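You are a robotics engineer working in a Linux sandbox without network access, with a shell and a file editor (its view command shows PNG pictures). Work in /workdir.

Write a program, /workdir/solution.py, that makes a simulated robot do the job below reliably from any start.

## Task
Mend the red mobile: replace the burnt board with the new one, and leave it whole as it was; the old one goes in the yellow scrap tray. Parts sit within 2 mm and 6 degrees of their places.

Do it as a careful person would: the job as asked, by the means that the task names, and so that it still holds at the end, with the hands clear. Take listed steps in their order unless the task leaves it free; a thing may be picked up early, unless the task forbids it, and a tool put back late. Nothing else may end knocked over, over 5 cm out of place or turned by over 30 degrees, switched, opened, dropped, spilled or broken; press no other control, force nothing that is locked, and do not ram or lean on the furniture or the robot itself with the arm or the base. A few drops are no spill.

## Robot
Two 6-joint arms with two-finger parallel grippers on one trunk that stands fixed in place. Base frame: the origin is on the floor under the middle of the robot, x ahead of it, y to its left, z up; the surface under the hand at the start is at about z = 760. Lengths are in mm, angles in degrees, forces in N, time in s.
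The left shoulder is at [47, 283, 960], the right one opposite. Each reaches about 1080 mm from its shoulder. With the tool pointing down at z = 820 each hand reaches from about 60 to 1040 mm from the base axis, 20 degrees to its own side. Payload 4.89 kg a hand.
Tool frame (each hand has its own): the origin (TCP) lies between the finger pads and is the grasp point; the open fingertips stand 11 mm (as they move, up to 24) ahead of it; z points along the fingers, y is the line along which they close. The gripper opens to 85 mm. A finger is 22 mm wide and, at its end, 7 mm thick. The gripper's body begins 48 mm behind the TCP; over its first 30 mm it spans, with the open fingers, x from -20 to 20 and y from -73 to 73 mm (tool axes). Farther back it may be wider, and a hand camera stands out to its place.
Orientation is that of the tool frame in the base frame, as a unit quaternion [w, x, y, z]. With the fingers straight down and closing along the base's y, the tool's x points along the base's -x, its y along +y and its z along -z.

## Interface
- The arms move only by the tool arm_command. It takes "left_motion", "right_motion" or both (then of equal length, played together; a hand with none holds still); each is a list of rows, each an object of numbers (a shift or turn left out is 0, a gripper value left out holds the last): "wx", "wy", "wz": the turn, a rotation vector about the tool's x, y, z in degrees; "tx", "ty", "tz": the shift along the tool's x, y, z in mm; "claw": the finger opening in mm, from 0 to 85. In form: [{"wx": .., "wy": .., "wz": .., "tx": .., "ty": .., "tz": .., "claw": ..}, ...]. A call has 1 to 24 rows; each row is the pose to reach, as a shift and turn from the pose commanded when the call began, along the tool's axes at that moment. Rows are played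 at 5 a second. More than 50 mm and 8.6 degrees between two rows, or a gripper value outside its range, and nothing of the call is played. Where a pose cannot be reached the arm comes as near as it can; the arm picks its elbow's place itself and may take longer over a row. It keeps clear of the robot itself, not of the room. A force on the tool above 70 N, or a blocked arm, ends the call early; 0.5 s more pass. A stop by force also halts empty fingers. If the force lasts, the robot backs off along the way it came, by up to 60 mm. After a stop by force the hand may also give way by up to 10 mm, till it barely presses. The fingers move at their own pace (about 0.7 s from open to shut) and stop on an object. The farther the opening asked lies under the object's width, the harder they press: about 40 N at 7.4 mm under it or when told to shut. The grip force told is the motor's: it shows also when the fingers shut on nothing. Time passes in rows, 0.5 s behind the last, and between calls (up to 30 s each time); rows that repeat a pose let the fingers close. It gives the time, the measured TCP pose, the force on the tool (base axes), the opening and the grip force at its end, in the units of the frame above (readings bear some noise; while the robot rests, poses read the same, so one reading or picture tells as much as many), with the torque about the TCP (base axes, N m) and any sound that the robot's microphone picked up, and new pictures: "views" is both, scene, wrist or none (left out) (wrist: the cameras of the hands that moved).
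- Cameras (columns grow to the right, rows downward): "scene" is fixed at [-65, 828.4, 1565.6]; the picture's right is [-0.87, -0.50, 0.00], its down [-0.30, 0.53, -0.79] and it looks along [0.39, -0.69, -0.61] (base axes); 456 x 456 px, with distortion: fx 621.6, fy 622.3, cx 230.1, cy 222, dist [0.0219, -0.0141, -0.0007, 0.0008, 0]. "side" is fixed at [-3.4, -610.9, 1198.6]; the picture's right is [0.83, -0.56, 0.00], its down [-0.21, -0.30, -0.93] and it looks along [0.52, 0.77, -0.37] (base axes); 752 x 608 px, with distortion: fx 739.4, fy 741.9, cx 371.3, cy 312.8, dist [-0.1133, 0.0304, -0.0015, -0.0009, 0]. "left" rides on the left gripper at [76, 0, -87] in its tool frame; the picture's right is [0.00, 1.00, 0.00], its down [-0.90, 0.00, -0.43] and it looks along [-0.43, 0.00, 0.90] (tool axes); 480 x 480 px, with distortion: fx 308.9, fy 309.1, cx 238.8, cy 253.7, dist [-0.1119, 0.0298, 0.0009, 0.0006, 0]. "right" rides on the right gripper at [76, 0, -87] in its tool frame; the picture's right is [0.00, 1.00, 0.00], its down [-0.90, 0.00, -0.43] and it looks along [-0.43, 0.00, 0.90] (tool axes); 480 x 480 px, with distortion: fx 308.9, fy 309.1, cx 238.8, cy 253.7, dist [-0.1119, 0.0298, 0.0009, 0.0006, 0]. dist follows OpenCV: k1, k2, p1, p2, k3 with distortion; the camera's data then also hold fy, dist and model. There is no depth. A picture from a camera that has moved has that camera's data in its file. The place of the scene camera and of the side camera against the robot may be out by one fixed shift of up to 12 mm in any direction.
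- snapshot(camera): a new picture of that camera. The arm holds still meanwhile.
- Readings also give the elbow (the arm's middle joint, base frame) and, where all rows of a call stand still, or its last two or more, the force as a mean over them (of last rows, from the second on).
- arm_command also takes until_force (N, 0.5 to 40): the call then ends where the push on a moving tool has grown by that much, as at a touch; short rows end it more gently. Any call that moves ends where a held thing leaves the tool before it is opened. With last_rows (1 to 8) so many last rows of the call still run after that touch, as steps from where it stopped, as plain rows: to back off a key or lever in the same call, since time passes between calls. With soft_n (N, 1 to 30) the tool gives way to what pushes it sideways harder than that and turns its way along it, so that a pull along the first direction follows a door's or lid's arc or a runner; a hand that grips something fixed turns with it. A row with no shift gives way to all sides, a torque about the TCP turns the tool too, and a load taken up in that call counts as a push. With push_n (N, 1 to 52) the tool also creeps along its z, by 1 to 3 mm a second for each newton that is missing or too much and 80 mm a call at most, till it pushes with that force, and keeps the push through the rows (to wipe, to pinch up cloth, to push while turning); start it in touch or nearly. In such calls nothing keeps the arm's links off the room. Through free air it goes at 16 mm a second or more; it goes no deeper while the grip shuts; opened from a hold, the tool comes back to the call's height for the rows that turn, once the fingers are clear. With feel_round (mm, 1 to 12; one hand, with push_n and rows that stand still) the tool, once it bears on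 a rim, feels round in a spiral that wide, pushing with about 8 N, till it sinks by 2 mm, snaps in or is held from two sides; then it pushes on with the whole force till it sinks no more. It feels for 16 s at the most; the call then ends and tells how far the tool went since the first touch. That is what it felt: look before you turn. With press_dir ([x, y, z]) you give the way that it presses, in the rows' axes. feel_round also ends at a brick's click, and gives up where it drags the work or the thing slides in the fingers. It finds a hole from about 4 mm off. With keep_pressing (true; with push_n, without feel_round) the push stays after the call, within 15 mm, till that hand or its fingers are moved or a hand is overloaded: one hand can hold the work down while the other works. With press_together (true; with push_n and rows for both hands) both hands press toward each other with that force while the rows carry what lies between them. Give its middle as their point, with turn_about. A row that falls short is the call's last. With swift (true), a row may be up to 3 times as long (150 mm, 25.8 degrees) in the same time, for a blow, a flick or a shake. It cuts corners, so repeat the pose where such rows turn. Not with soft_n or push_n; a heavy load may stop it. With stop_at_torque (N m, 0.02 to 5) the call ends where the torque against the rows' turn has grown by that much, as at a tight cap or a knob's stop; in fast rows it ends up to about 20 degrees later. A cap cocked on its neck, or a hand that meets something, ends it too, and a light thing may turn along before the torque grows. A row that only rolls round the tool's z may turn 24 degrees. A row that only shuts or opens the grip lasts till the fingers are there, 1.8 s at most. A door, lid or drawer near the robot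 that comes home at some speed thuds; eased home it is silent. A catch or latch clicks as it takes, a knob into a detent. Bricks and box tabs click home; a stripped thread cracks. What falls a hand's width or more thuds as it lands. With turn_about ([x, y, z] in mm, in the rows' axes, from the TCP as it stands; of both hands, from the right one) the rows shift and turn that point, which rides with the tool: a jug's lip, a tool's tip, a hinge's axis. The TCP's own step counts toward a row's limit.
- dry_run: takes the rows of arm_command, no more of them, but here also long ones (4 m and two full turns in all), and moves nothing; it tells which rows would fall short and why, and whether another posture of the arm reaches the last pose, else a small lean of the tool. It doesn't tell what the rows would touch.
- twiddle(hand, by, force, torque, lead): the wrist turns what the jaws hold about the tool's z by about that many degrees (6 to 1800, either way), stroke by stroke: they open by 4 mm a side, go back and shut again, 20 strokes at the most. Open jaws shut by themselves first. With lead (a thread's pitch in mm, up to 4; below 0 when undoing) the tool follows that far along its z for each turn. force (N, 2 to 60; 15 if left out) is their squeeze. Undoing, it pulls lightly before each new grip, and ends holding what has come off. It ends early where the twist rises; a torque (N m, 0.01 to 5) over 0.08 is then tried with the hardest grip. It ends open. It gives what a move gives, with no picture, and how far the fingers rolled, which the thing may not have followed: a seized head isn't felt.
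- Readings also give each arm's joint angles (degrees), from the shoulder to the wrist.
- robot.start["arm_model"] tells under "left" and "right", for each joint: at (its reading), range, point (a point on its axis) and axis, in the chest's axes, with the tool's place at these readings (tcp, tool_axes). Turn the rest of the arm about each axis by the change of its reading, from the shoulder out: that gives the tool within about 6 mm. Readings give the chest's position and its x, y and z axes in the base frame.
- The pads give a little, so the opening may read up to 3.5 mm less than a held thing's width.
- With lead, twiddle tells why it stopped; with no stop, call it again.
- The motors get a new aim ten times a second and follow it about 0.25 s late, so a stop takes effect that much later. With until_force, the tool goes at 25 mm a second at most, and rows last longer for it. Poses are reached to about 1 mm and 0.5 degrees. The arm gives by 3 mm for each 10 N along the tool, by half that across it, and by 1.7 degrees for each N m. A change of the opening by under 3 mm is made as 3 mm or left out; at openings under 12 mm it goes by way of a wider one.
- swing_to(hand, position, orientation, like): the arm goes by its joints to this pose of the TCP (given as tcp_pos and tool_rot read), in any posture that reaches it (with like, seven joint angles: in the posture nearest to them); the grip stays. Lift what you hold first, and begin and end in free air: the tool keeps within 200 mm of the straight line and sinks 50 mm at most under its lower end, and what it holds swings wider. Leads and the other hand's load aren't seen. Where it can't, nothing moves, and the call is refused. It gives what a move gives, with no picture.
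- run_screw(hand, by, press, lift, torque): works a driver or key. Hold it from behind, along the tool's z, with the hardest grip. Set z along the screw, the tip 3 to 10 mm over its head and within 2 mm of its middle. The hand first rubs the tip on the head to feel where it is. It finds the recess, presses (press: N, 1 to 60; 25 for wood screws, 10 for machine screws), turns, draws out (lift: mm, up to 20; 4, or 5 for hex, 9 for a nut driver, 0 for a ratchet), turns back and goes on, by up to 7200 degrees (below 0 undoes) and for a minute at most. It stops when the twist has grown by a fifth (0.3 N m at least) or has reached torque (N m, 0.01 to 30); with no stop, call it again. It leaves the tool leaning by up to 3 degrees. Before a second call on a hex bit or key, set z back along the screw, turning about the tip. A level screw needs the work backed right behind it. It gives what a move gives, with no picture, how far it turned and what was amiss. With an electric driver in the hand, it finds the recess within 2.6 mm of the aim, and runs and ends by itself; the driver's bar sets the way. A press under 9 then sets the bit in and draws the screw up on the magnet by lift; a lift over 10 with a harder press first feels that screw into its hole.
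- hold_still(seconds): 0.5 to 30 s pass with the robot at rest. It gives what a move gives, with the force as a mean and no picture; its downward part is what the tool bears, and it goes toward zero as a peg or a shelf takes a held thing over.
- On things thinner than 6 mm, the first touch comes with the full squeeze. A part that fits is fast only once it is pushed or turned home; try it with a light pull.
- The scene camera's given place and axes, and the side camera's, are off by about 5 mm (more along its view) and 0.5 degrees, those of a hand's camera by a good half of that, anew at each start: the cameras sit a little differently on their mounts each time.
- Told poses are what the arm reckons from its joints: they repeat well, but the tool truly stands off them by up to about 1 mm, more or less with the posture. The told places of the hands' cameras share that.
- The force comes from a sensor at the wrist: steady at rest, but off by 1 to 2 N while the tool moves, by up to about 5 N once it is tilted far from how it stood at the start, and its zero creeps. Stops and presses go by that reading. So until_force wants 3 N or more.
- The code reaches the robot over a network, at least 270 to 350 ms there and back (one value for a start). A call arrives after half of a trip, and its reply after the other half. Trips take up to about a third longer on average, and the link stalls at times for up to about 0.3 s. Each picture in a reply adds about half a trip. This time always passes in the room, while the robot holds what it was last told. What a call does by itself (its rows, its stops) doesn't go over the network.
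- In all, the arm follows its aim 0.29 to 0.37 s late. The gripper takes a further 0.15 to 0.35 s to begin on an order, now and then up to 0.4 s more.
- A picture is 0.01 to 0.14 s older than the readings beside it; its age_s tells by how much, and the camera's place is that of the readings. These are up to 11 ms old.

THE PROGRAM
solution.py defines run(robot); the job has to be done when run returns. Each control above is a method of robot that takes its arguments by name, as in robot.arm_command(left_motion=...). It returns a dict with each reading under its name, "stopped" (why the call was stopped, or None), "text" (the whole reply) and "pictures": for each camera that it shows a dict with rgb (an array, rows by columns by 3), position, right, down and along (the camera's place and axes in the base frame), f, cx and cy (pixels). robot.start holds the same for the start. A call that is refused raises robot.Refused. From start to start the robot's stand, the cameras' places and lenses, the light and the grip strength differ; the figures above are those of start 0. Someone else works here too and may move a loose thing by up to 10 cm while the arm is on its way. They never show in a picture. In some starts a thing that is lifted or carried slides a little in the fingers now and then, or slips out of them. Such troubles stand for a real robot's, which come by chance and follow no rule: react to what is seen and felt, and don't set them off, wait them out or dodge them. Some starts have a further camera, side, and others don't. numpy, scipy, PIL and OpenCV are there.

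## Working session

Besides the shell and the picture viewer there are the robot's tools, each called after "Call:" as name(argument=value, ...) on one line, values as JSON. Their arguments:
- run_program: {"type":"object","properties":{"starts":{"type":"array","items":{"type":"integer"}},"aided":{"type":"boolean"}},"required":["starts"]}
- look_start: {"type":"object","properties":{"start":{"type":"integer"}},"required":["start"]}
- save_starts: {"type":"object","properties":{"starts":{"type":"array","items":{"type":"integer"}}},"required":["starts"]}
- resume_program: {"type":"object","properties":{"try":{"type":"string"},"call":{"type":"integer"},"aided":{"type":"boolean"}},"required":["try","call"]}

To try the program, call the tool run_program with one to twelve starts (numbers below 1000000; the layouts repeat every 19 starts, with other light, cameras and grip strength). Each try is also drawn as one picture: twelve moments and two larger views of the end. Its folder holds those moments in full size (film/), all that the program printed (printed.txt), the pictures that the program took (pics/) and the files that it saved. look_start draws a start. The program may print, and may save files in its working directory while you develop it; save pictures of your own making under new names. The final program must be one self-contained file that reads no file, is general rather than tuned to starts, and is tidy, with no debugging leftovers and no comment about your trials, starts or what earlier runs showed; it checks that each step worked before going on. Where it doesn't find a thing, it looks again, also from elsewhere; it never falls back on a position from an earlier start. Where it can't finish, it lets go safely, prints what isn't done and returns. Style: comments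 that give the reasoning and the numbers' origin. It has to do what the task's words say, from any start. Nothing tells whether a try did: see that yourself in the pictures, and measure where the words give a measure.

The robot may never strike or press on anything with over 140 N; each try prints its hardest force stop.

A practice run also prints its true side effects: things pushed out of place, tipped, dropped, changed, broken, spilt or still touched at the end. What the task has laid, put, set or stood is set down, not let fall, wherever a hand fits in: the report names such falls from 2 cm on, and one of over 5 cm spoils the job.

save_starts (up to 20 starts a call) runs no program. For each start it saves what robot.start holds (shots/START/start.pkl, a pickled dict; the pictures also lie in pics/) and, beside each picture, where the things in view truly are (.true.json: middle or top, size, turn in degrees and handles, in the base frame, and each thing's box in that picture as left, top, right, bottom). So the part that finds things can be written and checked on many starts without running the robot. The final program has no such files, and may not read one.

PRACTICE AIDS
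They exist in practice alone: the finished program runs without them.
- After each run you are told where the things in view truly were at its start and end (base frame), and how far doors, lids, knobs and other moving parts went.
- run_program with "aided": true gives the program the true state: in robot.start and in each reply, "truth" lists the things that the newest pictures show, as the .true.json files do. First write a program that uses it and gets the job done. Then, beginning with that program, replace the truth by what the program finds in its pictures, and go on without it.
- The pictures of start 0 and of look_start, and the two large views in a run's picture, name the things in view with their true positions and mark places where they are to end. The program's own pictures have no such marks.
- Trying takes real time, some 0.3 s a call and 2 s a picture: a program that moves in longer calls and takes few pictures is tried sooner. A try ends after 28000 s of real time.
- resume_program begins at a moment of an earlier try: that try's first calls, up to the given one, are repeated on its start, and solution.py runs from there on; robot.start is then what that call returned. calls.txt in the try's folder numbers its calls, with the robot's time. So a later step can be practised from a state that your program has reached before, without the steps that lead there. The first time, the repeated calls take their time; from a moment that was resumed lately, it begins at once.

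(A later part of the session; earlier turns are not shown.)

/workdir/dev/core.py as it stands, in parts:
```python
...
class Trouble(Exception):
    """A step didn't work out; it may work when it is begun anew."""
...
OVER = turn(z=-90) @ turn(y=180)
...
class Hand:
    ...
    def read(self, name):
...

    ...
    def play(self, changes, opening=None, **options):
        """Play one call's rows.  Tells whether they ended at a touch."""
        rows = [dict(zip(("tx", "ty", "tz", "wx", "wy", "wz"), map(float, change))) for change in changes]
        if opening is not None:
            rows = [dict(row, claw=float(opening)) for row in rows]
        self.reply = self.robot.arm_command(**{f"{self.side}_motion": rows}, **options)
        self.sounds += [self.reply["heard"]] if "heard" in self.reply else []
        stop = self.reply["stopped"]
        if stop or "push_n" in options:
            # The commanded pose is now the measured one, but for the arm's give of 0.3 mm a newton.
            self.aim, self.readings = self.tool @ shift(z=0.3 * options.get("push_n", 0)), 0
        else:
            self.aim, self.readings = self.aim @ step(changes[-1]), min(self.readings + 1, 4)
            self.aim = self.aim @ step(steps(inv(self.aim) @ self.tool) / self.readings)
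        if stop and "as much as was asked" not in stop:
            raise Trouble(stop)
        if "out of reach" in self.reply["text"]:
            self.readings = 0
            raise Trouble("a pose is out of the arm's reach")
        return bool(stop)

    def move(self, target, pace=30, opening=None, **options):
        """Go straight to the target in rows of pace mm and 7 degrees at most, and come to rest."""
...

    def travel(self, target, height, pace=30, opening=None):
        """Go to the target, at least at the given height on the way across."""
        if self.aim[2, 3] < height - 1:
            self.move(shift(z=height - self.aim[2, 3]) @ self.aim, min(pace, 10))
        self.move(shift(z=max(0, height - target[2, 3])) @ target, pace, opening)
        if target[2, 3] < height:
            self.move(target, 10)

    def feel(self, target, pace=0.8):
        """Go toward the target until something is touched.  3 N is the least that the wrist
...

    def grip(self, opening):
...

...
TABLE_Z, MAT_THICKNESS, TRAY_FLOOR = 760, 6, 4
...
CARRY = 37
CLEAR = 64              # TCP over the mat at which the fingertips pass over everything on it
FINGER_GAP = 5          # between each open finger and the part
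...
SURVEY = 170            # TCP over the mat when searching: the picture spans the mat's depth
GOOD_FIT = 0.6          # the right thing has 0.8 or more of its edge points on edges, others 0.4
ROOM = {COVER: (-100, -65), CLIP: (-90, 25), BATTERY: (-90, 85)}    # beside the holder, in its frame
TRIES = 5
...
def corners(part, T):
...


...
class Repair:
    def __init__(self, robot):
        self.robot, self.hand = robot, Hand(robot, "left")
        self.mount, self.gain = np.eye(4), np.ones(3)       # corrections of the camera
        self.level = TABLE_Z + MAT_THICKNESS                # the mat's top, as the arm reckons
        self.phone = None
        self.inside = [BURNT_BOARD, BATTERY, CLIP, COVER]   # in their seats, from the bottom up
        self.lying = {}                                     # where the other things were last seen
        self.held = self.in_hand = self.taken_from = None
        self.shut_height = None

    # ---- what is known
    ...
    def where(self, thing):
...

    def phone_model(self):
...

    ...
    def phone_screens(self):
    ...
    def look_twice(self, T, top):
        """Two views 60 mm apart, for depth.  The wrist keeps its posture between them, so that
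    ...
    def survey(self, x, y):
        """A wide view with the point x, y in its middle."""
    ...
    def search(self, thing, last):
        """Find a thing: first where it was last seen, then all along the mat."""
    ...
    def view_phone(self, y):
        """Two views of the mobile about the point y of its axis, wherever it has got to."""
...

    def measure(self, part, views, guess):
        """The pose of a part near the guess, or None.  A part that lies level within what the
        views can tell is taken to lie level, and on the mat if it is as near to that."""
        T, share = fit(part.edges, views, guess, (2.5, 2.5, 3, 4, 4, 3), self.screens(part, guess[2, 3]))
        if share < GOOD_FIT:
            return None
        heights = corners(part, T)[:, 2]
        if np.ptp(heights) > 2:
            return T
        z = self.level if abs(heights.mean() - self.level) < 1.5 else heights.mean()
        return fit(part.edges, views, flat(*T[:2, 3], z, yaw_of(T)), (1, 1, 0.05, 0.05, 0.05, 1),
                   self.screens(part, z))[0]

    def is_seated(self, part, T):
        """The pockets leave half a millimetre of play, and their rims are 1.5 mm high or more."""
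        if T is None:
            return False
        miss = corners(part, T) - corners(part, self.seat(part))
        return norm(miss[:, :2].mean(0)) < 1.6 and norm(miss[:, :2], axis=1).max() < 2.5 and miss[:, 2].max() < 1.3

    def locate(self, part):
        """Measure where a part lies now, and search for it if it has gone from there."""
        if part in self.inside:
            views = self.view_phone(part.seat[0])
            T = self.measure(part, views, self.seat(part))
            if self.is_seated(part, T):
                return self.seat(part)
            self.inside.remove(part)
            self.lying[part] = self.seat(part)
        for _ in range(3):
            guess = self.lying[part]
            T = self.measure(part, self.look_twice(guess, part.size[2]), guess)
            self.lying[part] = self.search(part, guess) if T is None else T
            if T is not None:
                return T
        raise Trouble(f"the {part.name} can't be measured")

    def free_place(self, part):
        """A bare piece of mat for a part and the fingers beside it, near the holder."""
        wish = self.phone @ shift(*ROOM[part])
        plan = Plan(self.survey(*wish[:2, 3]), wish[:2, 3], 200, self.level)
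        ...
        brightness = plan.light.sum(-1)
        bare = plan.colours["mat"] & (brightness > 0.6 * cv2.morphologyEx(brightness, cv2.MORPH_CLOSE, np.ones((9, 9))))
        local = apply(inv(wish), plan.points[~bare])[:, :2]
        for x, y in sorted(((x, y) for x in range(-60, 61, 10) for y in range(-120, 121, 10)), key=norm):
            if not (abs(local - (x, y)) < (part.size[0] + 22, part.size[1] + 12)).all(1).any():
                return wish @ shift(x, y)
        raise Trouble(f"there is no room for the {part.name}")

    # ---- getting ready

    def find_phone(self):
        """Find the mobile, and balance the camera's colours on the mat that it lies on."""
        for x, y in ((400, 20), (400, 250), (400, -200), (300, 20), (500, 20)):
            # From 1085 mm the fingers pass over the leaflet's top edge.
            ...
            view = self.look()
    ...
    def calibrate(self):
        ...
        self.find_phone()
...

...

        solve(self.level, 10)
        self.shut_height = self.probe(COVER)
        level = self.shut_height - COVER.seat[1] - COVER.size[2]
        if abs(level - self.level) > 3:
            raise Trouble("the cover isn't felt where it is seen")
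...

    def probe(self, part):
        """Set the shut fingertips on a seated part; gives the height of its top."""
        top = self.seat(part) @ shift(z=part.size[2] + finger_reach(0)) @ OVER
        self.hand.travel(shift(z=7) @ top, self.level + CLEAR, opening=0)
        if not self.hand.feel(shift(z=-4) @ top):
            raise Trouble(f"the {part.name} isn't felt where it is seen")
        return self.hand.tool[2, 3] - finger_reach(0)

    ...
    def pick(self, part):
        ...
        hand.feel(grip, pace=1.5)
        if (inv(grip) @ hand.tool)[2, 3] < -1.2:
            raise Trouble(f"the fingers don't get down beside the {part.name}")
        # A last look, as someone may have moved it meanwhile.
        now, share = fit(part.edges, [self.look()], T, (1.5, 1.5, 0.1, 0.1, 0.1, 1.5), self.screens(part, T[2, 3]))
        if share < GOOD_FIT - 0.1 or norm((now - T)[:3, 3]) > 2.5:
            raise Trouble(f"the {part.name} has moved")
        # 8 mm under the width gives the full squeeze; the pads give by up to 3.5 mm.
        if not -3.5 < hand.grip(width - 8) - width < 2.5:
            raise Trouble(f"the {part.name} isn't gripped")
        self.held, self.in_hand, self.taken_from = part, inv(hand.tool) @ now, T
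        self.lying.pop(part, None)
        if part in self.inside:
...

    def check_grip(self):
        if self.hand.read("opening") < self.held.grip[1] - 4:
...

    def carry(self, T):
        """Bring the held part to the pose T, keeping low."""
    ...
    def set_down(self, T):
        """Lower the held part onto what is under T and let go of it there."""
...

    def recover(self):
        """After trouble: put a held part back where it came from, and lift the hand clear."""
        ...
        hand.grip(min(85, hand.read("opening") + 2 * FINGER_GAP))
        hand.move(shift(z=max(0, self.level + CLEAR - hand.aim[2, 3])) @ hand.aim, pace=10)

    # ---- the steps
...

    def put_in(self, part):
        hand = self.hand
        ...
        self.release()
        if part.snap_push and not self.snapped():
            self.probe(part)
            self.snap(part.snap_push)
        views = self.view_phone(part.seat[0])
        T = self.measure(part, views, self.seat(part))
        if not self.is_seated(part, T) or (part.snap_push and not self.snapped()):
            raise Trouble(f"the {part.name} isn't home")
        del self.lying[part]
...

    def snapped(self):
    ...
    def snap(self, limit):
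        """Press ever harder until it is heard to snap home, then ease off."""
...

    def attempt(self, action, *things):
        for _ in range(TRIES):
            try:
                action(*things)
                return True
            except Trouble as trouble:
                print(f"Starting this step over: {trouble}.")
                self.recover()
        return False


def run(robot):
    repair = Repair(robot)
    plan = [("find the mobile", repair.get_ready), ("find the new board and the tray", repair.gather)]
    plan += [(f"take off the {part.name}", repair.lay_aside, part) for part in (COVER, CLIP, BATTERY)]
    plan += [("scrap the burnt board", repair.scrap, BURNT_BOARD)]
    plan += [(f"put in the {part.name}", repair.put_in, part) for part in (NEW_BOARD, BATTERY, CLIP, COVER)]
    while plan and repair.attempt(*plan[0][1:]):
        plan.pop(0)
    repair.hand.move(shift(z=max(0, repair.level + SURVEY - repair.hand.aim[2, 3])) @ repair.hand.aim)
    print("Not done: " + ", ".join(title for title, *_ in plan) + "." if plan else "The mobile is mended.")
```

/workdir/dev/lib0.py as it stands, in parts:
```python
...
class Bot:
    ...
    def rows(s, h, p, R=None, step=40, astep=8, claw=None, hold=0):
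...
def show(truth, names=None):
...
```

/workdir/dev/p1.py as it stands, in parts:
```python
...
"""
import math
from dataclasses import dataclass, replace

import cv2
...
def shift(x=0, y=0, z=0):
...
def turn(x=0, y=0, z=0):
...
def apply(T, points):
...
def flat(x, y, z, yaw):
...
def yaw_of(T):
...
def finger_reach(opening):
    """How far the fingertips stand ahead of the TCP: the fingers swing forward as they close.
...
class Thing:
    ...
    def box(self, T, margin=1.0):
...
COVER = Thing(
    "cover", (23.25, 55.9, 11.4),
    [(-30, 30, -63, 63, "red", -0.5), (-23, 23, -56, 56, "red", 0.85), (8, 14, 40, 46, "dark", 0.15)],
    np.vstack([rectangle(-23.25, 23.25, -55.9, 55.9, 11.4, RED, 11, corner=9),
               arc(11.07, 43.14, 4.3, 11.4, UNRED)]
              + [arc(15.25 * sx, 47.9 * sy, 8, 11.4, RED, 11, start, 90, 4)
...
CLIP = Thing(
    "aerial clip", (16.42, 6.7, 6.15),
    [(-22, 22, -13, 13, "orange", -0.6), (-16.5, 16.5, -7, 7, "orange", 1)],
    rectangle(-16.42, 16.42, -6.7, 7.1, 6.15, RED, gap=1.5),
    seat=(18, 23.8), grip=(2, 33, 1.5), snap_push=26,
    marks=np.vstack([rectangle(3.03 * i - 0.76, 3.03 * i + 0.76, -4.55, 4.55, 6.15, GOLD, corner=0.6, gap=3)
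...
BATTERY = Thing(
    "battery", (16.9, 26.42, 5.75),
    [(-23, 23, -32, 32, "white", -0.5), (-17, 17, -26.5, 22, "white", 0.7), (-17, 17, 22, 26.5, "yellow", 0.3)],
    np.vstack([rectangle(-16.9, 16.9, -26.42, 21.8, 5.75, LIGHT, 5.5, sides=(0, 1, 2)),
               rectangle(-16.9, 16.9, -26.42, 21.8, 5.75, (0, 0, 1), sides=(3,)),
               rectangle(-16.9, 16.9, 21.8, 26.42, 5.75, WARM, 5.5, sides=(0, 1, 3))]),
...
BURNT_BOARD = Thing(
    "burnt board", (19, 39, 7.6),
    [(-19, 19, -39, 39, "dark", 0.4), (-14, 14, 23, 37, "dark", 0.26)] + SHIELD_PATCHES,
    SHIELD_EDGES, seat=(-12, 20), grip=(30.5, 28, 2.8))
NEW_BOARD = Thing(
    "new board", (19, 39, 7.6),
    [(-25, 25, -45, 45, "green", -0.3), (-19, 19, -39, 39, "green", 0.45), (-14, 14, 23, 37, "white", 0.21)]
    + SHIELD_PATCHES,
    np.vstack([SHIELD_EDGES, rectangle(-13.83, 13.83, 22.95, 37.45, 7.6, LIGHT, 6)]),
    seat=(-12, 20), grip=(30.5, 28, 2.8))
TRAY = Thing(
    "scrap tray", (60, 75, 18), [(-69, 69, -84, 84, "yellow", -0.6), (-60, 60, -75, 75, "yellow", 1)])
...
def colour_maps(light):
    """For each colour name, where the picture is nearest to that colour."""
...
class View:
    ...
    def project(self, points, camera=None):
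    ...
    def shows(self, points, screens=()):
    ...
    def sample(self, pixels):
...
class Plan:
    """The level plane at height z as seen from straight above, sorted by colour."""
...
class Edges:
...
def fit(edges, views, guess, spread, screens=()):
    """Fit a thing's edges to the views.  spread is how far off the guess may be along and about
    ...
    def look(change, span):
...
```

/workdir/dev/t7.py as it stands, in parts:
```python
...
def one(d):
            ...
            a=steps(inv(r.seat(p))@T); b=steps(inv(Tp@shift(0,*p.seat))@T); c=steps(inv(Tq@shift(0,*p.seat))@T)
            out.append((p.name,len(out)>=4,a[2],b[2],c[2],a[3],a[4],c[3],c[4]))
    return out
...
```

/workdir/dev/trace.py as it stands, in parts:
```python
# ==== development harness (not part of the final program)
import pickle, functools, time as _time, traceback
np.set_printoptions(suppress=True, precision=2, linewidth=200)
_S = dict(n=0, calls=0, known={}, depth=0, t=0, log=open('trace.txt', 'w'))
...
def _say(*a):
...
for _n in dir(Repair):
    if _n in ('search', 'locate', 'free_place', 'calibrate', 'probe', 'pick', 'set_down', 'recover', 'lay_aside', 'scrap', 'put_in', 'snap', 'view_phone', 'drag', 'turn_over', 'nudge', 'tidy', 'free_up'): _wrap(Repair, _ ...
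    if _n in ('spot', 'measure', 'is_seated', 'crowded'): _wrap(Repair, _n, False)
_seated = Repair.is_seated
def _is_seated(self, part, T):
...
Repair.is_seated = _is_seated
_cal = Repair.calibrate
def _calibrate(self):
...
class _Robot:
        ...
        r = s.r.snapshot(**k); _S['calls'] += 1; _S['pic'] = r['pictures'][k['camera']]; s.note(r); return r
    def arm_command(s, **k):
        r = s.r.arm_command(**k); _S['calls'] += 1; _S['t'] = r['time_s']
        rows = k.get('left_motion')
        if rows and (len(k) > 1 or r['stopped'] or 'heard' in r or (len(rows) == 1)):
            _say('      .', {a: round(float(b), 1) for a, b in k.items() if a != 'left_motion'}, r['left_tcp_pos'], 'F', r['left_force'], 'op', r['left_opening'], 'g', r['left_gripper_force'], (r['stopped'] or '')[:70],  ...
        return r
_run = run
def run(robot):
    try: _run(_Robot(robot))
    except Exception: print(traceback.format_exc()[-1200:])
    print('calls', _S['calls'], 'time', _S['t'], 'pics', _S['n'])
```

```bash
cd /workdir; grep -n -B8 -A3 "left the tool" runs/009_start6/printed.txt | cut -c1-260; for d in runs/024_start* runs/023*; do echo $d; grep -h TRUTH $d/trace.txt | grep "new board" | head -3 | tail -2| cut -c1-110; done 2>&1 | head -20; sed -n '/> put_in (aerial clip)/,/> put_in (cover)/p' runs/024_start101/trace.txt | grep -v "fit n\|view_phone" | cut -c1-150 | head -30
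```

```text
40-       truth small battery [390.0, 50.0, 775.0] -90.0 0 [772.0, 778.0]
41-hover    t=111.6 [390.1, 50.0, 797.3] [ -0.   -0.2 -89.8] F [0.0, -0.4, 0.6] op 33.9 g 14.6  
42-touch    t=115.2 [390.2, 49.9, 791.0] [ -0.   -0.2 -89.8] F [0.0, -0.3, 1.0] op 33.9 g 15.2 stopped in row 11 (left hand): the force on the tool changed by as much as was asked; the commanded pose now l 
43-       truth small battery [390.0, 50.0, 769.0] -90.0 0 [766.0, 772.0]
44-grip     t=139.3 [505.2, -41.5, 812.9] [  0.    0.2 -90. ] F [-0.7, 0.1, 0.6] op 28.1 g 13.5  
45-pulled   t=141.5 [504.9, -41.4, 821.1] [  0.    0.2 -90. ] F [-0.4, 0.4, -0.6] op 28.1 g 13.8  
46-lifted   t=143.1 [505.2, -41.5, 832.1] [  0.    0.2 -90. ] F [-0.1, -0.2, -0.3] op 28.1 g 14.0  
47-       truth burnt board [505.0, -72.0, 809.0] -90.0 0 [805.0, 813.0]
48:!!       t=145.8 [498.5, -172.2, 832.0] [  0.2   0.3 -90. ] F [-0.5, 0.0, 0.1] op 23.2 g 0.2 stopped in row 7 (left hand): the held thing left the tool; the commanded pose is now the measured one 
49:    stopped in row 7 (left hand): the held thing left the tool; the commanded pose is now the measured one
50:carried  t=145.8 [498.5, -172.2, 832.0] [  0.2   0.3 -90. ] F [-0.5, 0.0, 0.1] op 23.2 g 0.2 stopped in row 7 (left hand): the held thing left the tool; the commanded pose is now the measured one 
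51-       truth burnt board [498.0, -152.0, 785.0] -90.0 12 [772.0, 798.0]
52-hover    t=148.8 [495.4, -234.2, 802.3] [  0.    0.2 -90. ] F [-0.4, 0.3, 0.3] op 23.2 g 0.1  
53-touch    t=152.9 [495.1, -233.8, 794.0] [  0.    0.2 -90. ] F [-1.0, 0.5, 3.0] op 23.2 g 0.7  
54-grip     t=198.6 [516.0, 145.8, 804.2] [  0.2   0.2 -90. ] F [0.8, 0.4, 4.2] op 24.4 g 2.2  
55:!!       t=200.1 [515.5, 145.4, 806.6] [  0.2   0.2 -90. ] F [-0.3, -0.1, -0.2] op 23.2 g 0.0 stopped in row 5 (left hand): the held thing left the tool; the commanded pose is now the measured one 
56:    stopped in row 5 (left hand): the held thing left the tool; the commanded pose is now the measured one
57:pulled   t=200.1 [515.5, 145.4, 806.6] [  0.2   0.2 -90. ] F [-0.3, -0.1, -0.2] op 23.2 g 0.0 stopped in row 5 (left hand): the held thing left the tool; the commanded pose is now the measured one 
58-lifted   t=201.7 [515.0, 145.6, 831.7] [  0.2   0.2 -90. ] F [-0.7, -0.4, -1.1] op 23.2 g 0.0  
59-       truth new board [514.0, 115.0, 777.0] -89.0 0 [773.0, 780.0]
60-carried  t=205.2 [505.5, -41.7, 831.1] [  0.2   0.3 -90. ] F [-0.5, -0.1, -0.3] op 23.2 g 0.1  
runs/024_start100
124 239.7          TRUTH new board [406.0, 28.0, 807.0] 0.0 0 [803.0, 810.0]
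128 245.0          TRUTH new board [405.0, 29.0, 798.0] 0.0 1 [793.0, 802.0]
runs/024_start101
125 217.3          TRUTH new board [506.0, -72.0, 807.0] 0.0 1 [803.0, 812.0]
128 220.8          TRUTH new board [504.0, -71.0, 798.0] 0.0 0 [794.0, 802.0]
runs/024_start102
124 218.8          TRUTH new board [456.0, -72.0, 807.0] 0.0 0 [803.0, 811.0]
128 223.5          TRUTH new board [454.0, -71.0, 798.0] 0.0 1 [794.0, 802.0]
runs/024_start103
123 225.8          TRUTH new board [406.0, -23.0, 807.0] -1.0 1 [802.0, 811.0]
127 230.7          TRUTH new board [404.0, -22.0, 798.0] 0.0 1 [794.0, 802.0]
runs/024_start104
123 217.4          TRUTH new board [454.0, -22.0, 806.0] 0.0 1 [802.0, 810.0]
127 222.2          TRUTH new board [455.0, -22.0, 798.0] 0.0 1 [793.0, 802.0]
runs/024_start105
125 225.9          TRUTH new board [506.0, -72.0, 806.0] 0.0 1 [802.0, 810.0]
129 230.7          TRUTH new board [506.0, -70.0, 798.0] 0.0 1 [794.0, 803.0]
runs/024_start106
125 232.4          TRUTH new board [456.0, -71.0, 807.0] 0.0 0 [803.0, 811.0]
170 290.7  > put_in (aerial clip)
174 295.1    > pick (aerial clip)
174 295.1      > locate (aerial clip)
178 299.4        < measure (aerial clip (v49 v50) [415.0 -35.1 765.8 y0.1 t0.0]) = [415.6 -34.9 765.7 y-0.1 t0.0]
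178 299.4      < locate  = [415.6 -34.9 765.7 y-0.1 t0.0]
181 305.9            . {'until_force': 3.0} [415.9, -33.1, 790.3] F [-0.2, 0.5, 0.3] op 42.8 g 0.1  
182 305.9            TRUTH aerial clip [389.0, 18.0, 769.0] -20.0 0 [766.0, 772.0]
182 305.9    TROUBLE pick the aerial clip has moved
182 305.9  > recover ()
183 308.0          . {} [415.9, -33.1, 790.4] F [0.0, 0.7, -0.1] op 52.8 g 0.1  
184 309.9  > put_in (aerial clip)
188 313.8    > pick (aerial clip)
188 313.8      > locate (aerial clip)
192 318.4        < measure (aerial clip (v54 v55) [415.6 -34.9 765.7 y-0.1 t0.0]) = None
192 318.4        > search (aerial clip [415.6 -34.9 765.7 y-0.1 t0.0])
194 320.9          < spot (v56 aerial clip -0.06 (0 12 24)) = (0.90 [389.6 16.7 765.7 y-18.1 t0.0])
194 320.9        < search  = [389.6 16.7 765.7 y-18.1 t0.0]
198 326.9        < measure (aerial clip (v57 v58) [389.6 16.7 765.7 y-18.1 t0.0]) = [389.3 17.4 765.7 y-19.7 t0.0]
198 326.9      < locate  = [389.3 17.4 765.7 y-19.7 t0.0]
201 334.2            . {'until_force': 3.0} [390.4, 19.3, 790.5] F [0.2, 0.3, 0.1] op 43.5 g 0.1  
203 336.3            . {} [390.4, 19.2, 790.6] F [0.0, 0.3, 0.0] op 33.2 g 24.6  
207 343.2          TRUTH aerial clip [506.0, -42.0, 809.0] -1.0 4 [804.0, 813.0]
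210 346.5          TRUTH aerial clip [504.0, -41.0, 800.0] 0.0 1 [797.0, 804.0]
212 351.4          . {'until_force': 3.0} [503.8, -40.1, 813.7] F [-0.2, 0.7, 0.8] op 33.2 g 24.5 stopped in row 11 (left hand): the force on the tool
213 357.1          . {'push_n': 4.0, 'soft_n': 2.0} [503.7, -39.9, 813.6] F [-0.8, 0.7, 4.7] op 33.2 g 24.5  
213 357.1    > snap (22.05)
214 359.6            . {'push_n': 7.4, 'soft_n': 3.0} [504.1, -40.4, 813.4] F [-1.5, 1.7, 9.3] op 33.2 g 24.7  
215 362.2            . {'push_n': 12.2, 'soft_n': 3.0} [503.9, -40.1, 812.3] F [-3.4, 0.5, 11.6] op 33.2 g 24.4  snap
216 364.7            . {'push_n': 1.5, 'soft_n': 3.0} [503.9, -40.2, 812.3] F [0.5, 0.2, 0.2] op 33.2 g 24.6  
217 366.2          . {} [503.8, -40.2, 812.3] F [-0.3, 0.5, 0.4] op 43.3 g 0.1  
```

```bash
cd /workdir/dev; python3 - <<'EOF'
s=open('t7.py').read()
s=s.replace("out.append((p.name,len(out)>=4,a[2],b[2],c[2],a[3],a[4],c[3],c[4]))","m=corners(p,T)-corners(p,Tp@shift(0,*p.seat)); out.append((p.name,len(out)>=4,m[:,2].max(),norm(m[:,:2],axis=1).max(),norm(m[:,:2].mean(0))))")
s=s.replace("Pool(8)","Pool(2)")
open('t7.py','w').write(s)
EOF
python3 t7.py
```

```text
cover        24 mean [0.43 0.12 0.06] sd [0.2  0.05 0.04] max [0.8  0.22 0.19] min [0.04 0.03 0.  ]
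aerial clip  24 mean [0.66 0.25 0.18] sd [0.23 0.11 0.1 ] max [1.05 0.56 0.52] min [0.14 0.06 0.03]
battery      24 mean [0.64 0.37 0.33] sd [0.2  0.2  0.21] max [1.09 0.85 0.8 ] min [0.26 0.09 0.04]
burnt board  12 mean [0.82 0.37 0.3 ] sd [0.29 0.12 0.12] max [1.27 0.64 0.54] min [0.16 0.17 0.13]
new board    12 mean [0.5  0.43 0.38] sd [0.25 0.14 0.13] max [0.84 0.67 0.63] min [0.04 0.09 0.04]
```

```bash
cd /workdir/dev; cp p3.py p3_v1.py; cp p2.py p2_v1.py; cp p1.py p1_v1.py; python3 - <<'EOF'
s=open('p3.py').read()
def rep(a,b):
    global s
    assert s.count(a)==1,(s.count(a),a)
    s=s.replace(a,b)
i=s.index("    def measure(self"); j=s.index("    # ---- getting ready")
s=s[:i]+'''    def measure(self, part, views, guess):
        """The pose of a part near the guess, or None.  A part that lies level within what the
        views can tell is taken to lie level, and on the mat if it is as near to that."""
        screens = self.screens(part, guess[2, 3])
        T, share = fit(part.edges, views, guess, (2.5, 2.5, 3, 4, 4, 3), screens)
        # A part that has fallen may lean on the holder, lengthwise or across.
        for lean in (turn(), turn(x=12), turn(x=-12), turn(y=18), turn(y=-18)):
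            if share < SURE_FIT:
                other, its_share = fit(part.edges, views, guess @ lean, (4, 4, 6, 6, 7, 4), screens)
                if its_share > max(share, GOOD_FIT) + 0.05:
                    T, share = other, its_share
        if share < GOOD_FIT:
            return None
        heights = corners(part, T)[:, 2]
        if np.ptp(heights) > 2:
            return T
        z = self.level if abs(heights.mean() - self.level) < 1.5 else heights.mean()
        return fit(part.edges, views, flat(*T[:2, 3], z, yaw_of(T)), (1, 1, 0.05, 0.05, 0.05, 1), screens)[0]

    def is_seated(self, part, proud=0):
        """Look whether a part lies in its pocket, or proud mm above that at most.  A pocket's
        rim would lift it by 1.5 mm or more."""
        views = self.view_phone(part.seat[0])
        # Depth from two views errs by up to 1 mm, but alike for all that they show.
        holder, _ = fit(self.phone_model().edges, views, self.phone, (1, 1, 2, 0.05, 0.05, 1), self.phone_screens())
        seat = holder @ shift(0, *part.seat)
        T, share = fit(part.edges, views, seat, (2.5, 2.5, 3, 4, 4, 3), self.screens(part, seat[2, 3]))
        miss = corners(part, T) - corners(part, seat)
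        return share > GOOD_FIT and norm(miss[:, :2], axis=1).max() < 2 and miss[:, 2].max() < 1.5 + proud

    def locate(self, part):
        """Measure where a part lies now, and search for it if it has gone from there."""
        if part in self.inside:
            if self.is_seated(part):
                return self.seat(part)
            self.inside.remove(part)
            self.lying[part] = self.seat(part)
        for _ in range(3):
            guess = self.lying[part]
            T = self.measure(part, self.look_twice(guess, part.size[2]), guess)
            self.lying[part] = self.search(part, guess) if T is None else T
            if T is not None:
                return T
        raise Trouble(f"the {part.name} can't be measured")

    def is_in_tray(self, part):
        T = self.locate(part)
        tray = self.lying[TRAY] = self.search(TRAY, self.lying[TRAY])
        # On the tray's wall, a corner would be at the wall's full height.
        return (abs(apply(inv(tray), corners(part, T))) < np.subtract(TRAY.size, (0, 0, 6))).all()

    def free_place(self, part, wish):
        """A bare piece of mat for a part and the fingers beside it, as near the wish as may be."""
        wish = flat(*wish[:2, 3], self.level, yaw_of(wish))
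        plan = Plan(self.survey(*wish[:2, 3]), wish[:2, 3], 200, self.level)
        # The spare rails have the mat's colour, but they throw shadows.
        brightness = plan.light.sum(-1)
        bare = plan.colours["mat"] & (brightness > 0.6 * cv2.morphologyEx(brightness, cv2.MORPH_CLOSE, np.ones((9, 9))))
        local = apply(inv(wish), plan.points[~bare])[:, :2]
        for x, y in sorted(((x, y) for x in range(-90, 91, 10) for y in range(-120, 121, 10)), key=norm):
            if not (abs(local - (x, y)) < (part.size[0] + 22, part.size[1] + 12)).all(1).any():
                return wish @ shift(x, y)
        raise Trouble(f"there is no room for the {part.name}")

'''+s[j:]
rep("GOOD_FIT = 0.6          # the right thing has 0.8 or more of its edge points on edges, others 0.4\n",
    "# Share of a thing's edge points that lie on edges: about 0.9 if it is there, else under 0.5.\nGOOD_FIT, SURE_FIT = 0.6, 0.8\n")
rep('''        if (inv(grip) @ hand.tool)[2, 3] < -1.2:
            raise Trouble(f"the fingers don't get down beside the {part.name}")
''','')
rep('''            raise Trouble(f"the {part.name} has moved")
''','''            raise Trouble(f"the {part.name} has moved")
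        if (inv(grip) @ hand.tool)[2, 3] < -1.2:
            if part in self.lying:
                self.drag(part)
            raise Trouble(f"the fingers didn't get down beside the {part.name}")
''')
rep('''    def check_grip(self):''','''    def drag(self, part):
        """Slide a part that is hemmed in to a free place, with the shut fingertips on top of it."""
        T, hand = self.lying[part], self.hand
        place = self.free_place(part, T)
        self.probe(part, T)
        way = (place - T)[:2, 3] @ hand.aim[:2, :2]
        # 4 N is enough for the pads to take it along, and too little to shift the holder.
        hand.play([np.r_[way * k / 24, 0, 0, 0, 0] for k in range(1, 25)], push_n=4)
        self.lying[part] = place

    def check_grip(self):''')
rep('''    def probe(self, part):
        """Set the shut fingertips on a seated part; gives the height of its top."""
        top = self.seat(part) @ shift(z=part.size[2] + finger_reach(0)) @ OVER
        self.hand.travel(shift(z=7) @ top, self.level + CLEAR, opening=0)
        if not self.hand.feel(shift(z=-4) @ top):
''','''    def probe(self, part, T):
        """Set the shut fingertips on top of a part that lies at T; gives their height."""
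        top = flat(*apply(T, (0, part.grip[0], part.size[2])), yaw_of(T)) @ shift(z=finger_reach(0)) @ OVER
        self.hand.travel(shift(z=7) @ top, self.level + CLEAR, opening=0)
        if not self.hand.feel(shift(z=-4) @ top):
''')
rep('''        self.shut_height = self.probe(COVER)
        level = self.shut_height - COVER.seat[1] - COVER.size[2]
''','''        level = self.probe(COVER, self.seat(COVER)) - COVER.seat[1] - COVER.size[2]
''')
rep("        self.shut_height = None\n","")
i=s.index("    def recover(self"); j=s.index("    def put_in(self")
s=s[:i]+'''    def let_go(self):
        """Put a held part back where it came from, open the fingers and lift the hand clear."""
        part, hand = self.held, self.hand
        if part:
            try:
                self.check_grip()
                self.set_down(self.taken_from)
            except Trouble:
                self.lying[part], self.held = self.where(part), None
        hand.grip(min(85, hand.read("opening") + 2 * FINGER_GAP))
        hand.move(shift(z=max(0, self.level + CLEAR - hand.aim[2, 3])) @ hand.aim, pace=10)
        if part:
            self.locate(part)

    # ---- the steps

    def lay_aside(self, part):
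        place = self.free_place(part, self.phone @ shift(*ROOM[part]))
        self.pick(part)
        self.set_down(place)

    def scrap(self, part):
        if part in self.lying and self.is_in_tray(part):
            return
        tray = self.lying[TRAY] = self.search(TRAY, self.lying[TRAY])
        place = flat(*tray[:2, 3], self.level + TRAY_FLOOR, yaw_of(self.phone))
        self.pick(part)
        self.carry(shift(z=CARRY - TRAY_FLOOR) @ place)
        view = self.look()
        round_it = apply(place, [(x, y, 0) for x in (-36, -28, 28, 36) for y in range(-50, 51, 5)]
                         + [(x, y, 0) for x in range(-20, 21, 5) for y in (-52, 52)])
        yellow = colour_maps(view.sample(view.project(round_it)))["yellow"].ravel()
        if yellow[view.shows(round_it, [part.box(self.where(part), 4)])].mean() < 0.85:
            raise Trouble("the scrap tray has moved")
        self.set_down(place)
        if not self.is_in_tray(part):
            raise Trouble(f"the {part.name} isn't in the scrap tray")

'''+s[j:]
rep('''        if part.snap_push and not self.snapped():
            self.probe(part)
            self.snap(part.snap_push)
        views = self.view_phone(part.seat[0])
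        T = self.measure(part, views, self.seat(part))
        if not self.is_seated(part, T) or (part.snap_push and not self.snapped()):
            raise''','''        # Where the grip was too weak for that, the fingertips press it home from above.
        if part.snap_push and not self.snapped() and self.is_seated(part, proud=2):
            self.probe(part, self.seat(part))
            self.snap(part.snap_push)
        if (part.snap_push and not self.snapped()) or not self.is_seated(part):
            raise''')
i=s.index("    def attempt(self")
s=s[:i]+'''    def attempt(self, action, *things):
        """Do a step, beginning it anew after trouble.  Tells whether it got done."""
        for _ in range(TRIES):
            try:
                action(*things)
                return True
            except Trouble as trouble:
                print(f"Trouble: {trouble}.")
            with suppress(Trouble):
                self.let_go()
        return False


def run(robot):
    repair = Repair(robot)
    plan = [("find the mobile", repair.get_ready), ("find the new board and the tray", repair.gather)]
    plan += [(f"take off the {part.name}", repair.lay_aside, part) for part in (COVER, CLIP, BATTERY)]
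    plan += [("scrap the burnt board", repair.scrap, BURNT_BOARD)]
    plan += [(f"put in the {part.name}", repair.put_in, part) for part in (NEW_BOARD, BATTERY, CLIP, COVER)]
    plan += [("see that the burnt board is still in the tray", repair.scrap, BURNT_BOARD)]
    while plan and repair.attempt(*plan[0][1:]):
        plan.pop(0)
    with suppress(Trouble):
        repair.hand.rise(repair.level + SURVEY)
    print("Not done: " + ", ".join(title for title, *_ in plan) + "." if plan else "The mobile is mended.")
'''
rep("        hand.move(shift(z=max(0, self.level + CLEAR - hand.aim[2, 3])) @ hand.aim, pace=10)\n","        hand.rise(self.level + CLEAR)\n")
open('p3.py','w').write(s)

s=open('p2.py').read()
rep('''        self.reply = self.robot.arm_command(**{f"{self.side}_motion": rows}, **options)
''','''        try:
            self.reply = self.robot.arm_command(**{f"{self.side}_motion": rows}, **options)
        except self.robot.Refused as refusal:
            raise Trouble(f"the robot refuses a move ({refusal})") from refusal
''')
rep('''    def travel(self, target, height, pace=30, opening=None):
        """Go to the target, at least at the given height on the way across."""
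        if self.aim[2, 3] < height - 1:
            self.move(shift(z=height - self.aim[2, 3]) @ self.aim, min(pace, 10))
''','''    def rise(self, height):
        if self.aim[2, 3] < height - 1:
            self.move(shift(z=height - self.aim[2, 3]) @ self.aim, pace=10)

    def travel(self, target, height, pace=30, opening=None):
        """Go to the target, at least at the given height on the way across."""
        self.rise(height)
''')
open('p2.py','w').write(s)
s=open('p1.py').read()
rep("import math\n","import math\nfrom contextlib import suppress\n")
open('p1.py','w').write(s)

s=open('trace.py').read()
rep("'recover', ","'let_go', 'is_seated', 'is_in_tray', ")
rep("('spot', 'measure', 'is_seated', 'crowded')","('spot', 'measure')")
i=s.index("_seated = Repair"); j=s.index("_cal = Repair")
s=s[:i]+'''_init = Repair.__init__
def _init2(self, robot):
    _init(self, robot); _S['R'] = self
Repair.__init__ = _init2
'''+s[j:]
rep('''    def arm_command(s, **k):
        r = s.r.arm_command(**k);''','''    def arm_command(s, **k):
        R = _S.get('R'); rows = k.get('left_motion')
        if 'drop' in _INJECT and R and R.held and len(k) == 1 and rows and np.hypot(rows[-1]['tx'], rows[-1]['ty']) > 40:
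            key = (R.held.name, NEW_BOARD in R.inside)
            if key not in _S['dropped'] and _S['rng'].random() < _INJECT['drop']:
                f = _S['rng'].uniform(0.05, 0.75)
                if NEW_BOARD in R.inside or R.held is NEW_BOARD: f = 1 - f
                n = len(rows); part = [{a: b * f * min(1, (i + 1) / n) for a, b in rows[-1].items()} for i in range(n)]
                r = s.r.arm_command(left_motion=part)
                w = R.held.grip[1]
                s.r.arm_command(left_motion=[dict(claw=w + 6.)]); r = dict(s.r.arm_command(left_motion=[dict(claw=w - 8.)])); _S['calls'] += 3
                _say('INJECT drop', R.held.name, '%.2f' % f, r['left_tcp_pos'], r['left_opening'])
                _S['dropped'].add(key)
                r['stopped'] = 'the held thing left the tool'
                return r
            _S['dropped'].add(key)
        r = s.r.arm_command(**k);''')
rep('''_run = run
def run(robot):
''','''_free = Repair.free_place
def _free2(self, part, wish):
    if 'crowd' in _INJECT and part in self.inside:
        _say('INJECT crowd', part.name)
        y = {COVER: -45, CLIP: 30, BATTERY: 30}[part]; side = 1 if part is BATTERY else -1
        if part is CLIP: return self.phone @ shift(side * (40 + part.size[0] + 14), y)
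        return self.phone @ shift(side * (40 + part.size[0] + 14), y)
    return _free(self, part, wish)
Repair.free_place = _free2
_run = run
def run(robot):
    _S['rng'] = np.random.default_rng(int(robot.start['pictures']['left']['f'] * 1000) + _INJECT.get('seed', 0)); _S['dropped'] = set()
''')
rep("import pickle, functools","_INJECT = {}\nimport pickle, functools")
open('trace.py','w').write(s)
EOF
cat > build.sh <<'EOF'
cd /workdir/dev
cat p1.py p2.py p3.py > core.py
if [ "$1" = final ]; then cp core.py ../solution.py; else cat core.py trace.py | sed "s/^_INJECT = {}/_INJECT = dict($1)/" > ../solution.py; fi
python3 -m py_compile ../solution.py; python3 -m pyflakes core.py 2>/dev/null; wc -l core.py
EOF
sh build.sh drop=1; grep -n "^_INJECT" ../solution.py
```

```text
917 core.py
921:_INJECT = dict(drop=1)
```

Call:
run_program(starts=[111,112], aided=true)

```text
start 111: the program ran to its end; ended at 305 s after 172 calls; force stops 0; side effects: none; picture: runs/025_start111/film.png
truly, at the start (base frame, mm): new board middle [465.0, 165.0, 777.0], turned -90.0 degrees; keypad shell middle [455.0, -10.0, 787.0], turned -90.0 degrees; battery cover middle [455.0, -10.0, 792.0], turned -90.0 degrees; yellow scrap tray top [445.0, -215.0, 770.0], turned -90.0 degrees; suction cup middle [650.0, 290.0, 781.0], turned 90.0 degrees; leaflet middle [645.0, 30.0, 893.0], turned -90.0 degrees; warming plate middle [685.0, 550.0, 794.0], turned 90.0 degrees; magnifying glass middle [845.0, 460.0, 769.0], turned 98.0 degrees; scrap tray middle [445.0, -215.0, 775.0], turned -90.0 degrees; precision screwdriver middle [786.0, -228.0, 770.0], turned 60.0 degrees; cleaning brush middle [812.0, -267.0, 772.0], turned 63.0 degrees; screwdriver swivel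 cap middle [816.0, -175.0, 770.0], turned to -0.0 degrees (shut 0.0, open 360.0); swollen battery middle [975.0, 299.0, 764.0], turned 98.0 degrees; sim card middle [780.0, -405.0, 762.0], turned 92.0 degrees; sim card middle [780.0, -426.0, 762.0], turned -177.0 degrees; inner frame middle [834.0, -108.0, 766.0], turned -1.0 degrees
truly, at the end (base frame, mm): new board middle [465.0, 165.0, 777.0], turned -90.0 degrees; small battery middle [455.0, -30.0, 791.0], turned -90.0 degrees; keypad shell middle [455.0, -10.0, 787.0], turned -90.0 degrees; aerial clip middle [384.0, 12.0, 769.0], turned -91.0 degrees; battery cover middle [315.0, -75.0, 772.0], turned -90.0 degrees; burnt board middle [455.0, -22.0, 790.0], turned -90.0 degrees; yellow scrap tray top [445.0, -215.0, 770.0], turned -90.0 degrees; job board middle [405.0, -10.0, 766.0], turned -90.0 degrees; phone holder middle [455.0, -18.0, 775.0], turned -90.0 degrees; leaflet middle [645.0, 30.0, 893.0], turned -90.0 degrees; scrap tray middle [445.0, -215.0, 775.0], turned -90.0 degrees; picture frame strut middle [475.0, -676.0, 798.0], turned to 0.0 degrees (shut -88.0, open 0.0); picture frame middle [553.0, -676.0, 818.0], turned 90.0 degrees; suction cup middle [650.0, 290.0, 781.0], turned 90.0 degrees
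truly, parts that move: screwdriver swivel cap turns from 0 (shut) to 360 (open) degrees: -0 at the start, -0 to -0 on the way, -0 at the end; picture frame strut turns from -88 (shut) to 0 (open) degrees: 0 at the start, 0 to 0 on the way, 0 at the end
Trouble: the held thing left the tool.
Trouble: the held thing left the tool.
Trouble: the aerial clip isn't felt where it is seen.
Trouble: the aerial clip isn't felt where it is seen.
Trouble: the aerial clip isn't felt where it is seen.
Trouble: the aerial clip isn't felt where it is seen.
Not done: take off the aerial clip, take off the battery, scrap the burnt board, put in the new board, put in the battery, put in the aerial clip, put in the cover, see that the burnt board is still in the tray.
calls 172 time 304.8 pics 50

start 112: the program ran to its end; ended at 288 s after 172 calls; force stops 0; side effects: none; picture: runs/025_start112/film.png
truly, at the start (base frame, mm): new board middle [465.0, 165.0, 777.0], turned -90.0 degrees; keypad shell middle [455.0, -10.0, 787.0], turned -90.0 degrees; battery cover middle [455.0, -10.0, 792.0], turned -90.0 degrees; yellow scrap tray top [445.0, -215.0, 770.0], turned -90.0 degrees; leaflet middle [645.0, 30.0, 893.0], turned -90.0 degrees; suction cup middle [650.0, 290.0, 781.0], turned 90.0 degrees; scrap tray middle [445.0, -215.0, 775.0], turned -90.0 degrees; phone holder middle [455.0, -17.0, 775.0], turned -90.0 degrees; job board middle [405.0, -10.0, 766.0], turned -90.0 degrees; precision screwdriver middle [786.0, -228.0, 770.0], turned 60.0 degrees; warming plate middle [685.0, 550.0, 794.0], turned 90.0 degrees; cleaning brush middle [812.0, -267.0, 772.0], turned 63.0 degrees; screwdriver swivel cap middle [816.0, -175.0, 770.0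], turned to -0.0 degrees (shut 0.0, open 360.0); magnifying glass middle [845.0, 460.0, 769.0], turned 98.0 degrees; swollen battery middle [975.0, 299.0, 764.0], turned 98.0 degrees
truly, at the end (base frame, mm): new board middle [465.0, 165.0, 777.0], turned -90.0 degrees; small battery middle [455.0, -30.0, 791.0], turned -90.0 degrees; keypad shell middle [455.0, -10.0, 787.0], turned -90.0 degrees; aerial clip middle [386.0, 10.0, 769.0], turned -89.0 degrees; battery cover middle [315.0, -74.0, 772.0], turned -90.0 degrees; burnt board middle [455.0, -22.0, 790.0], turned -90.0 degrees; yellow scrap tray top [445.0, -215.0, 770.0], turned -90.0 degrees; job board middle [405.0, -10.0, 766.0], turned -90.0 degrees; phone holder middle [455.0, -18.0, 775.0], turned -90.0 degrees; leaflet middle [645.0, 30.0, 893.0], turned -90.0 degrees; scrap tray middle [445.0, -215.0, 775.0], turned -90.0 degrees; picture frame strut middle [475.0, -676.0, 798.0], turned to 0.0 degrees (shut -88.0, open 0.0); picture frame middle [553.0, -676.0, 818.0], turned 90.0 degrees; suction cup middle [650.0, 290.0, 781.0], turned 90.0 degrees
truly, parts that move: screwdriver swivel cap turns from 0 (shut) to 360 (open) degrees: -0 at the start, -0 to -0 on the way, -0 at the end; picture frame strut turns from -88 (shut) to 0 (open) degrees: 0 at the start, 0 to 0 on the way, 0 at the end
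Trouble: the held thing left the tool.
Trouble: the held thing left the tool.
Trouble: the aerial clip isn't felt where it is seen.
Trouble: the aerial clip isn't felt where it is seen.
Trouble: the aerial clip isn't felt where it is seen.
Trouble: the aerial clip isn't felt where it is seen.
Not done: take off the aerial clip, take off the battery, scrap the burnt board, put in the new board, put in the battery, put in the aerial clip, put in the cover, see that the burnt board is still in the tray.
calls 172 time 288.2 pics 50
```

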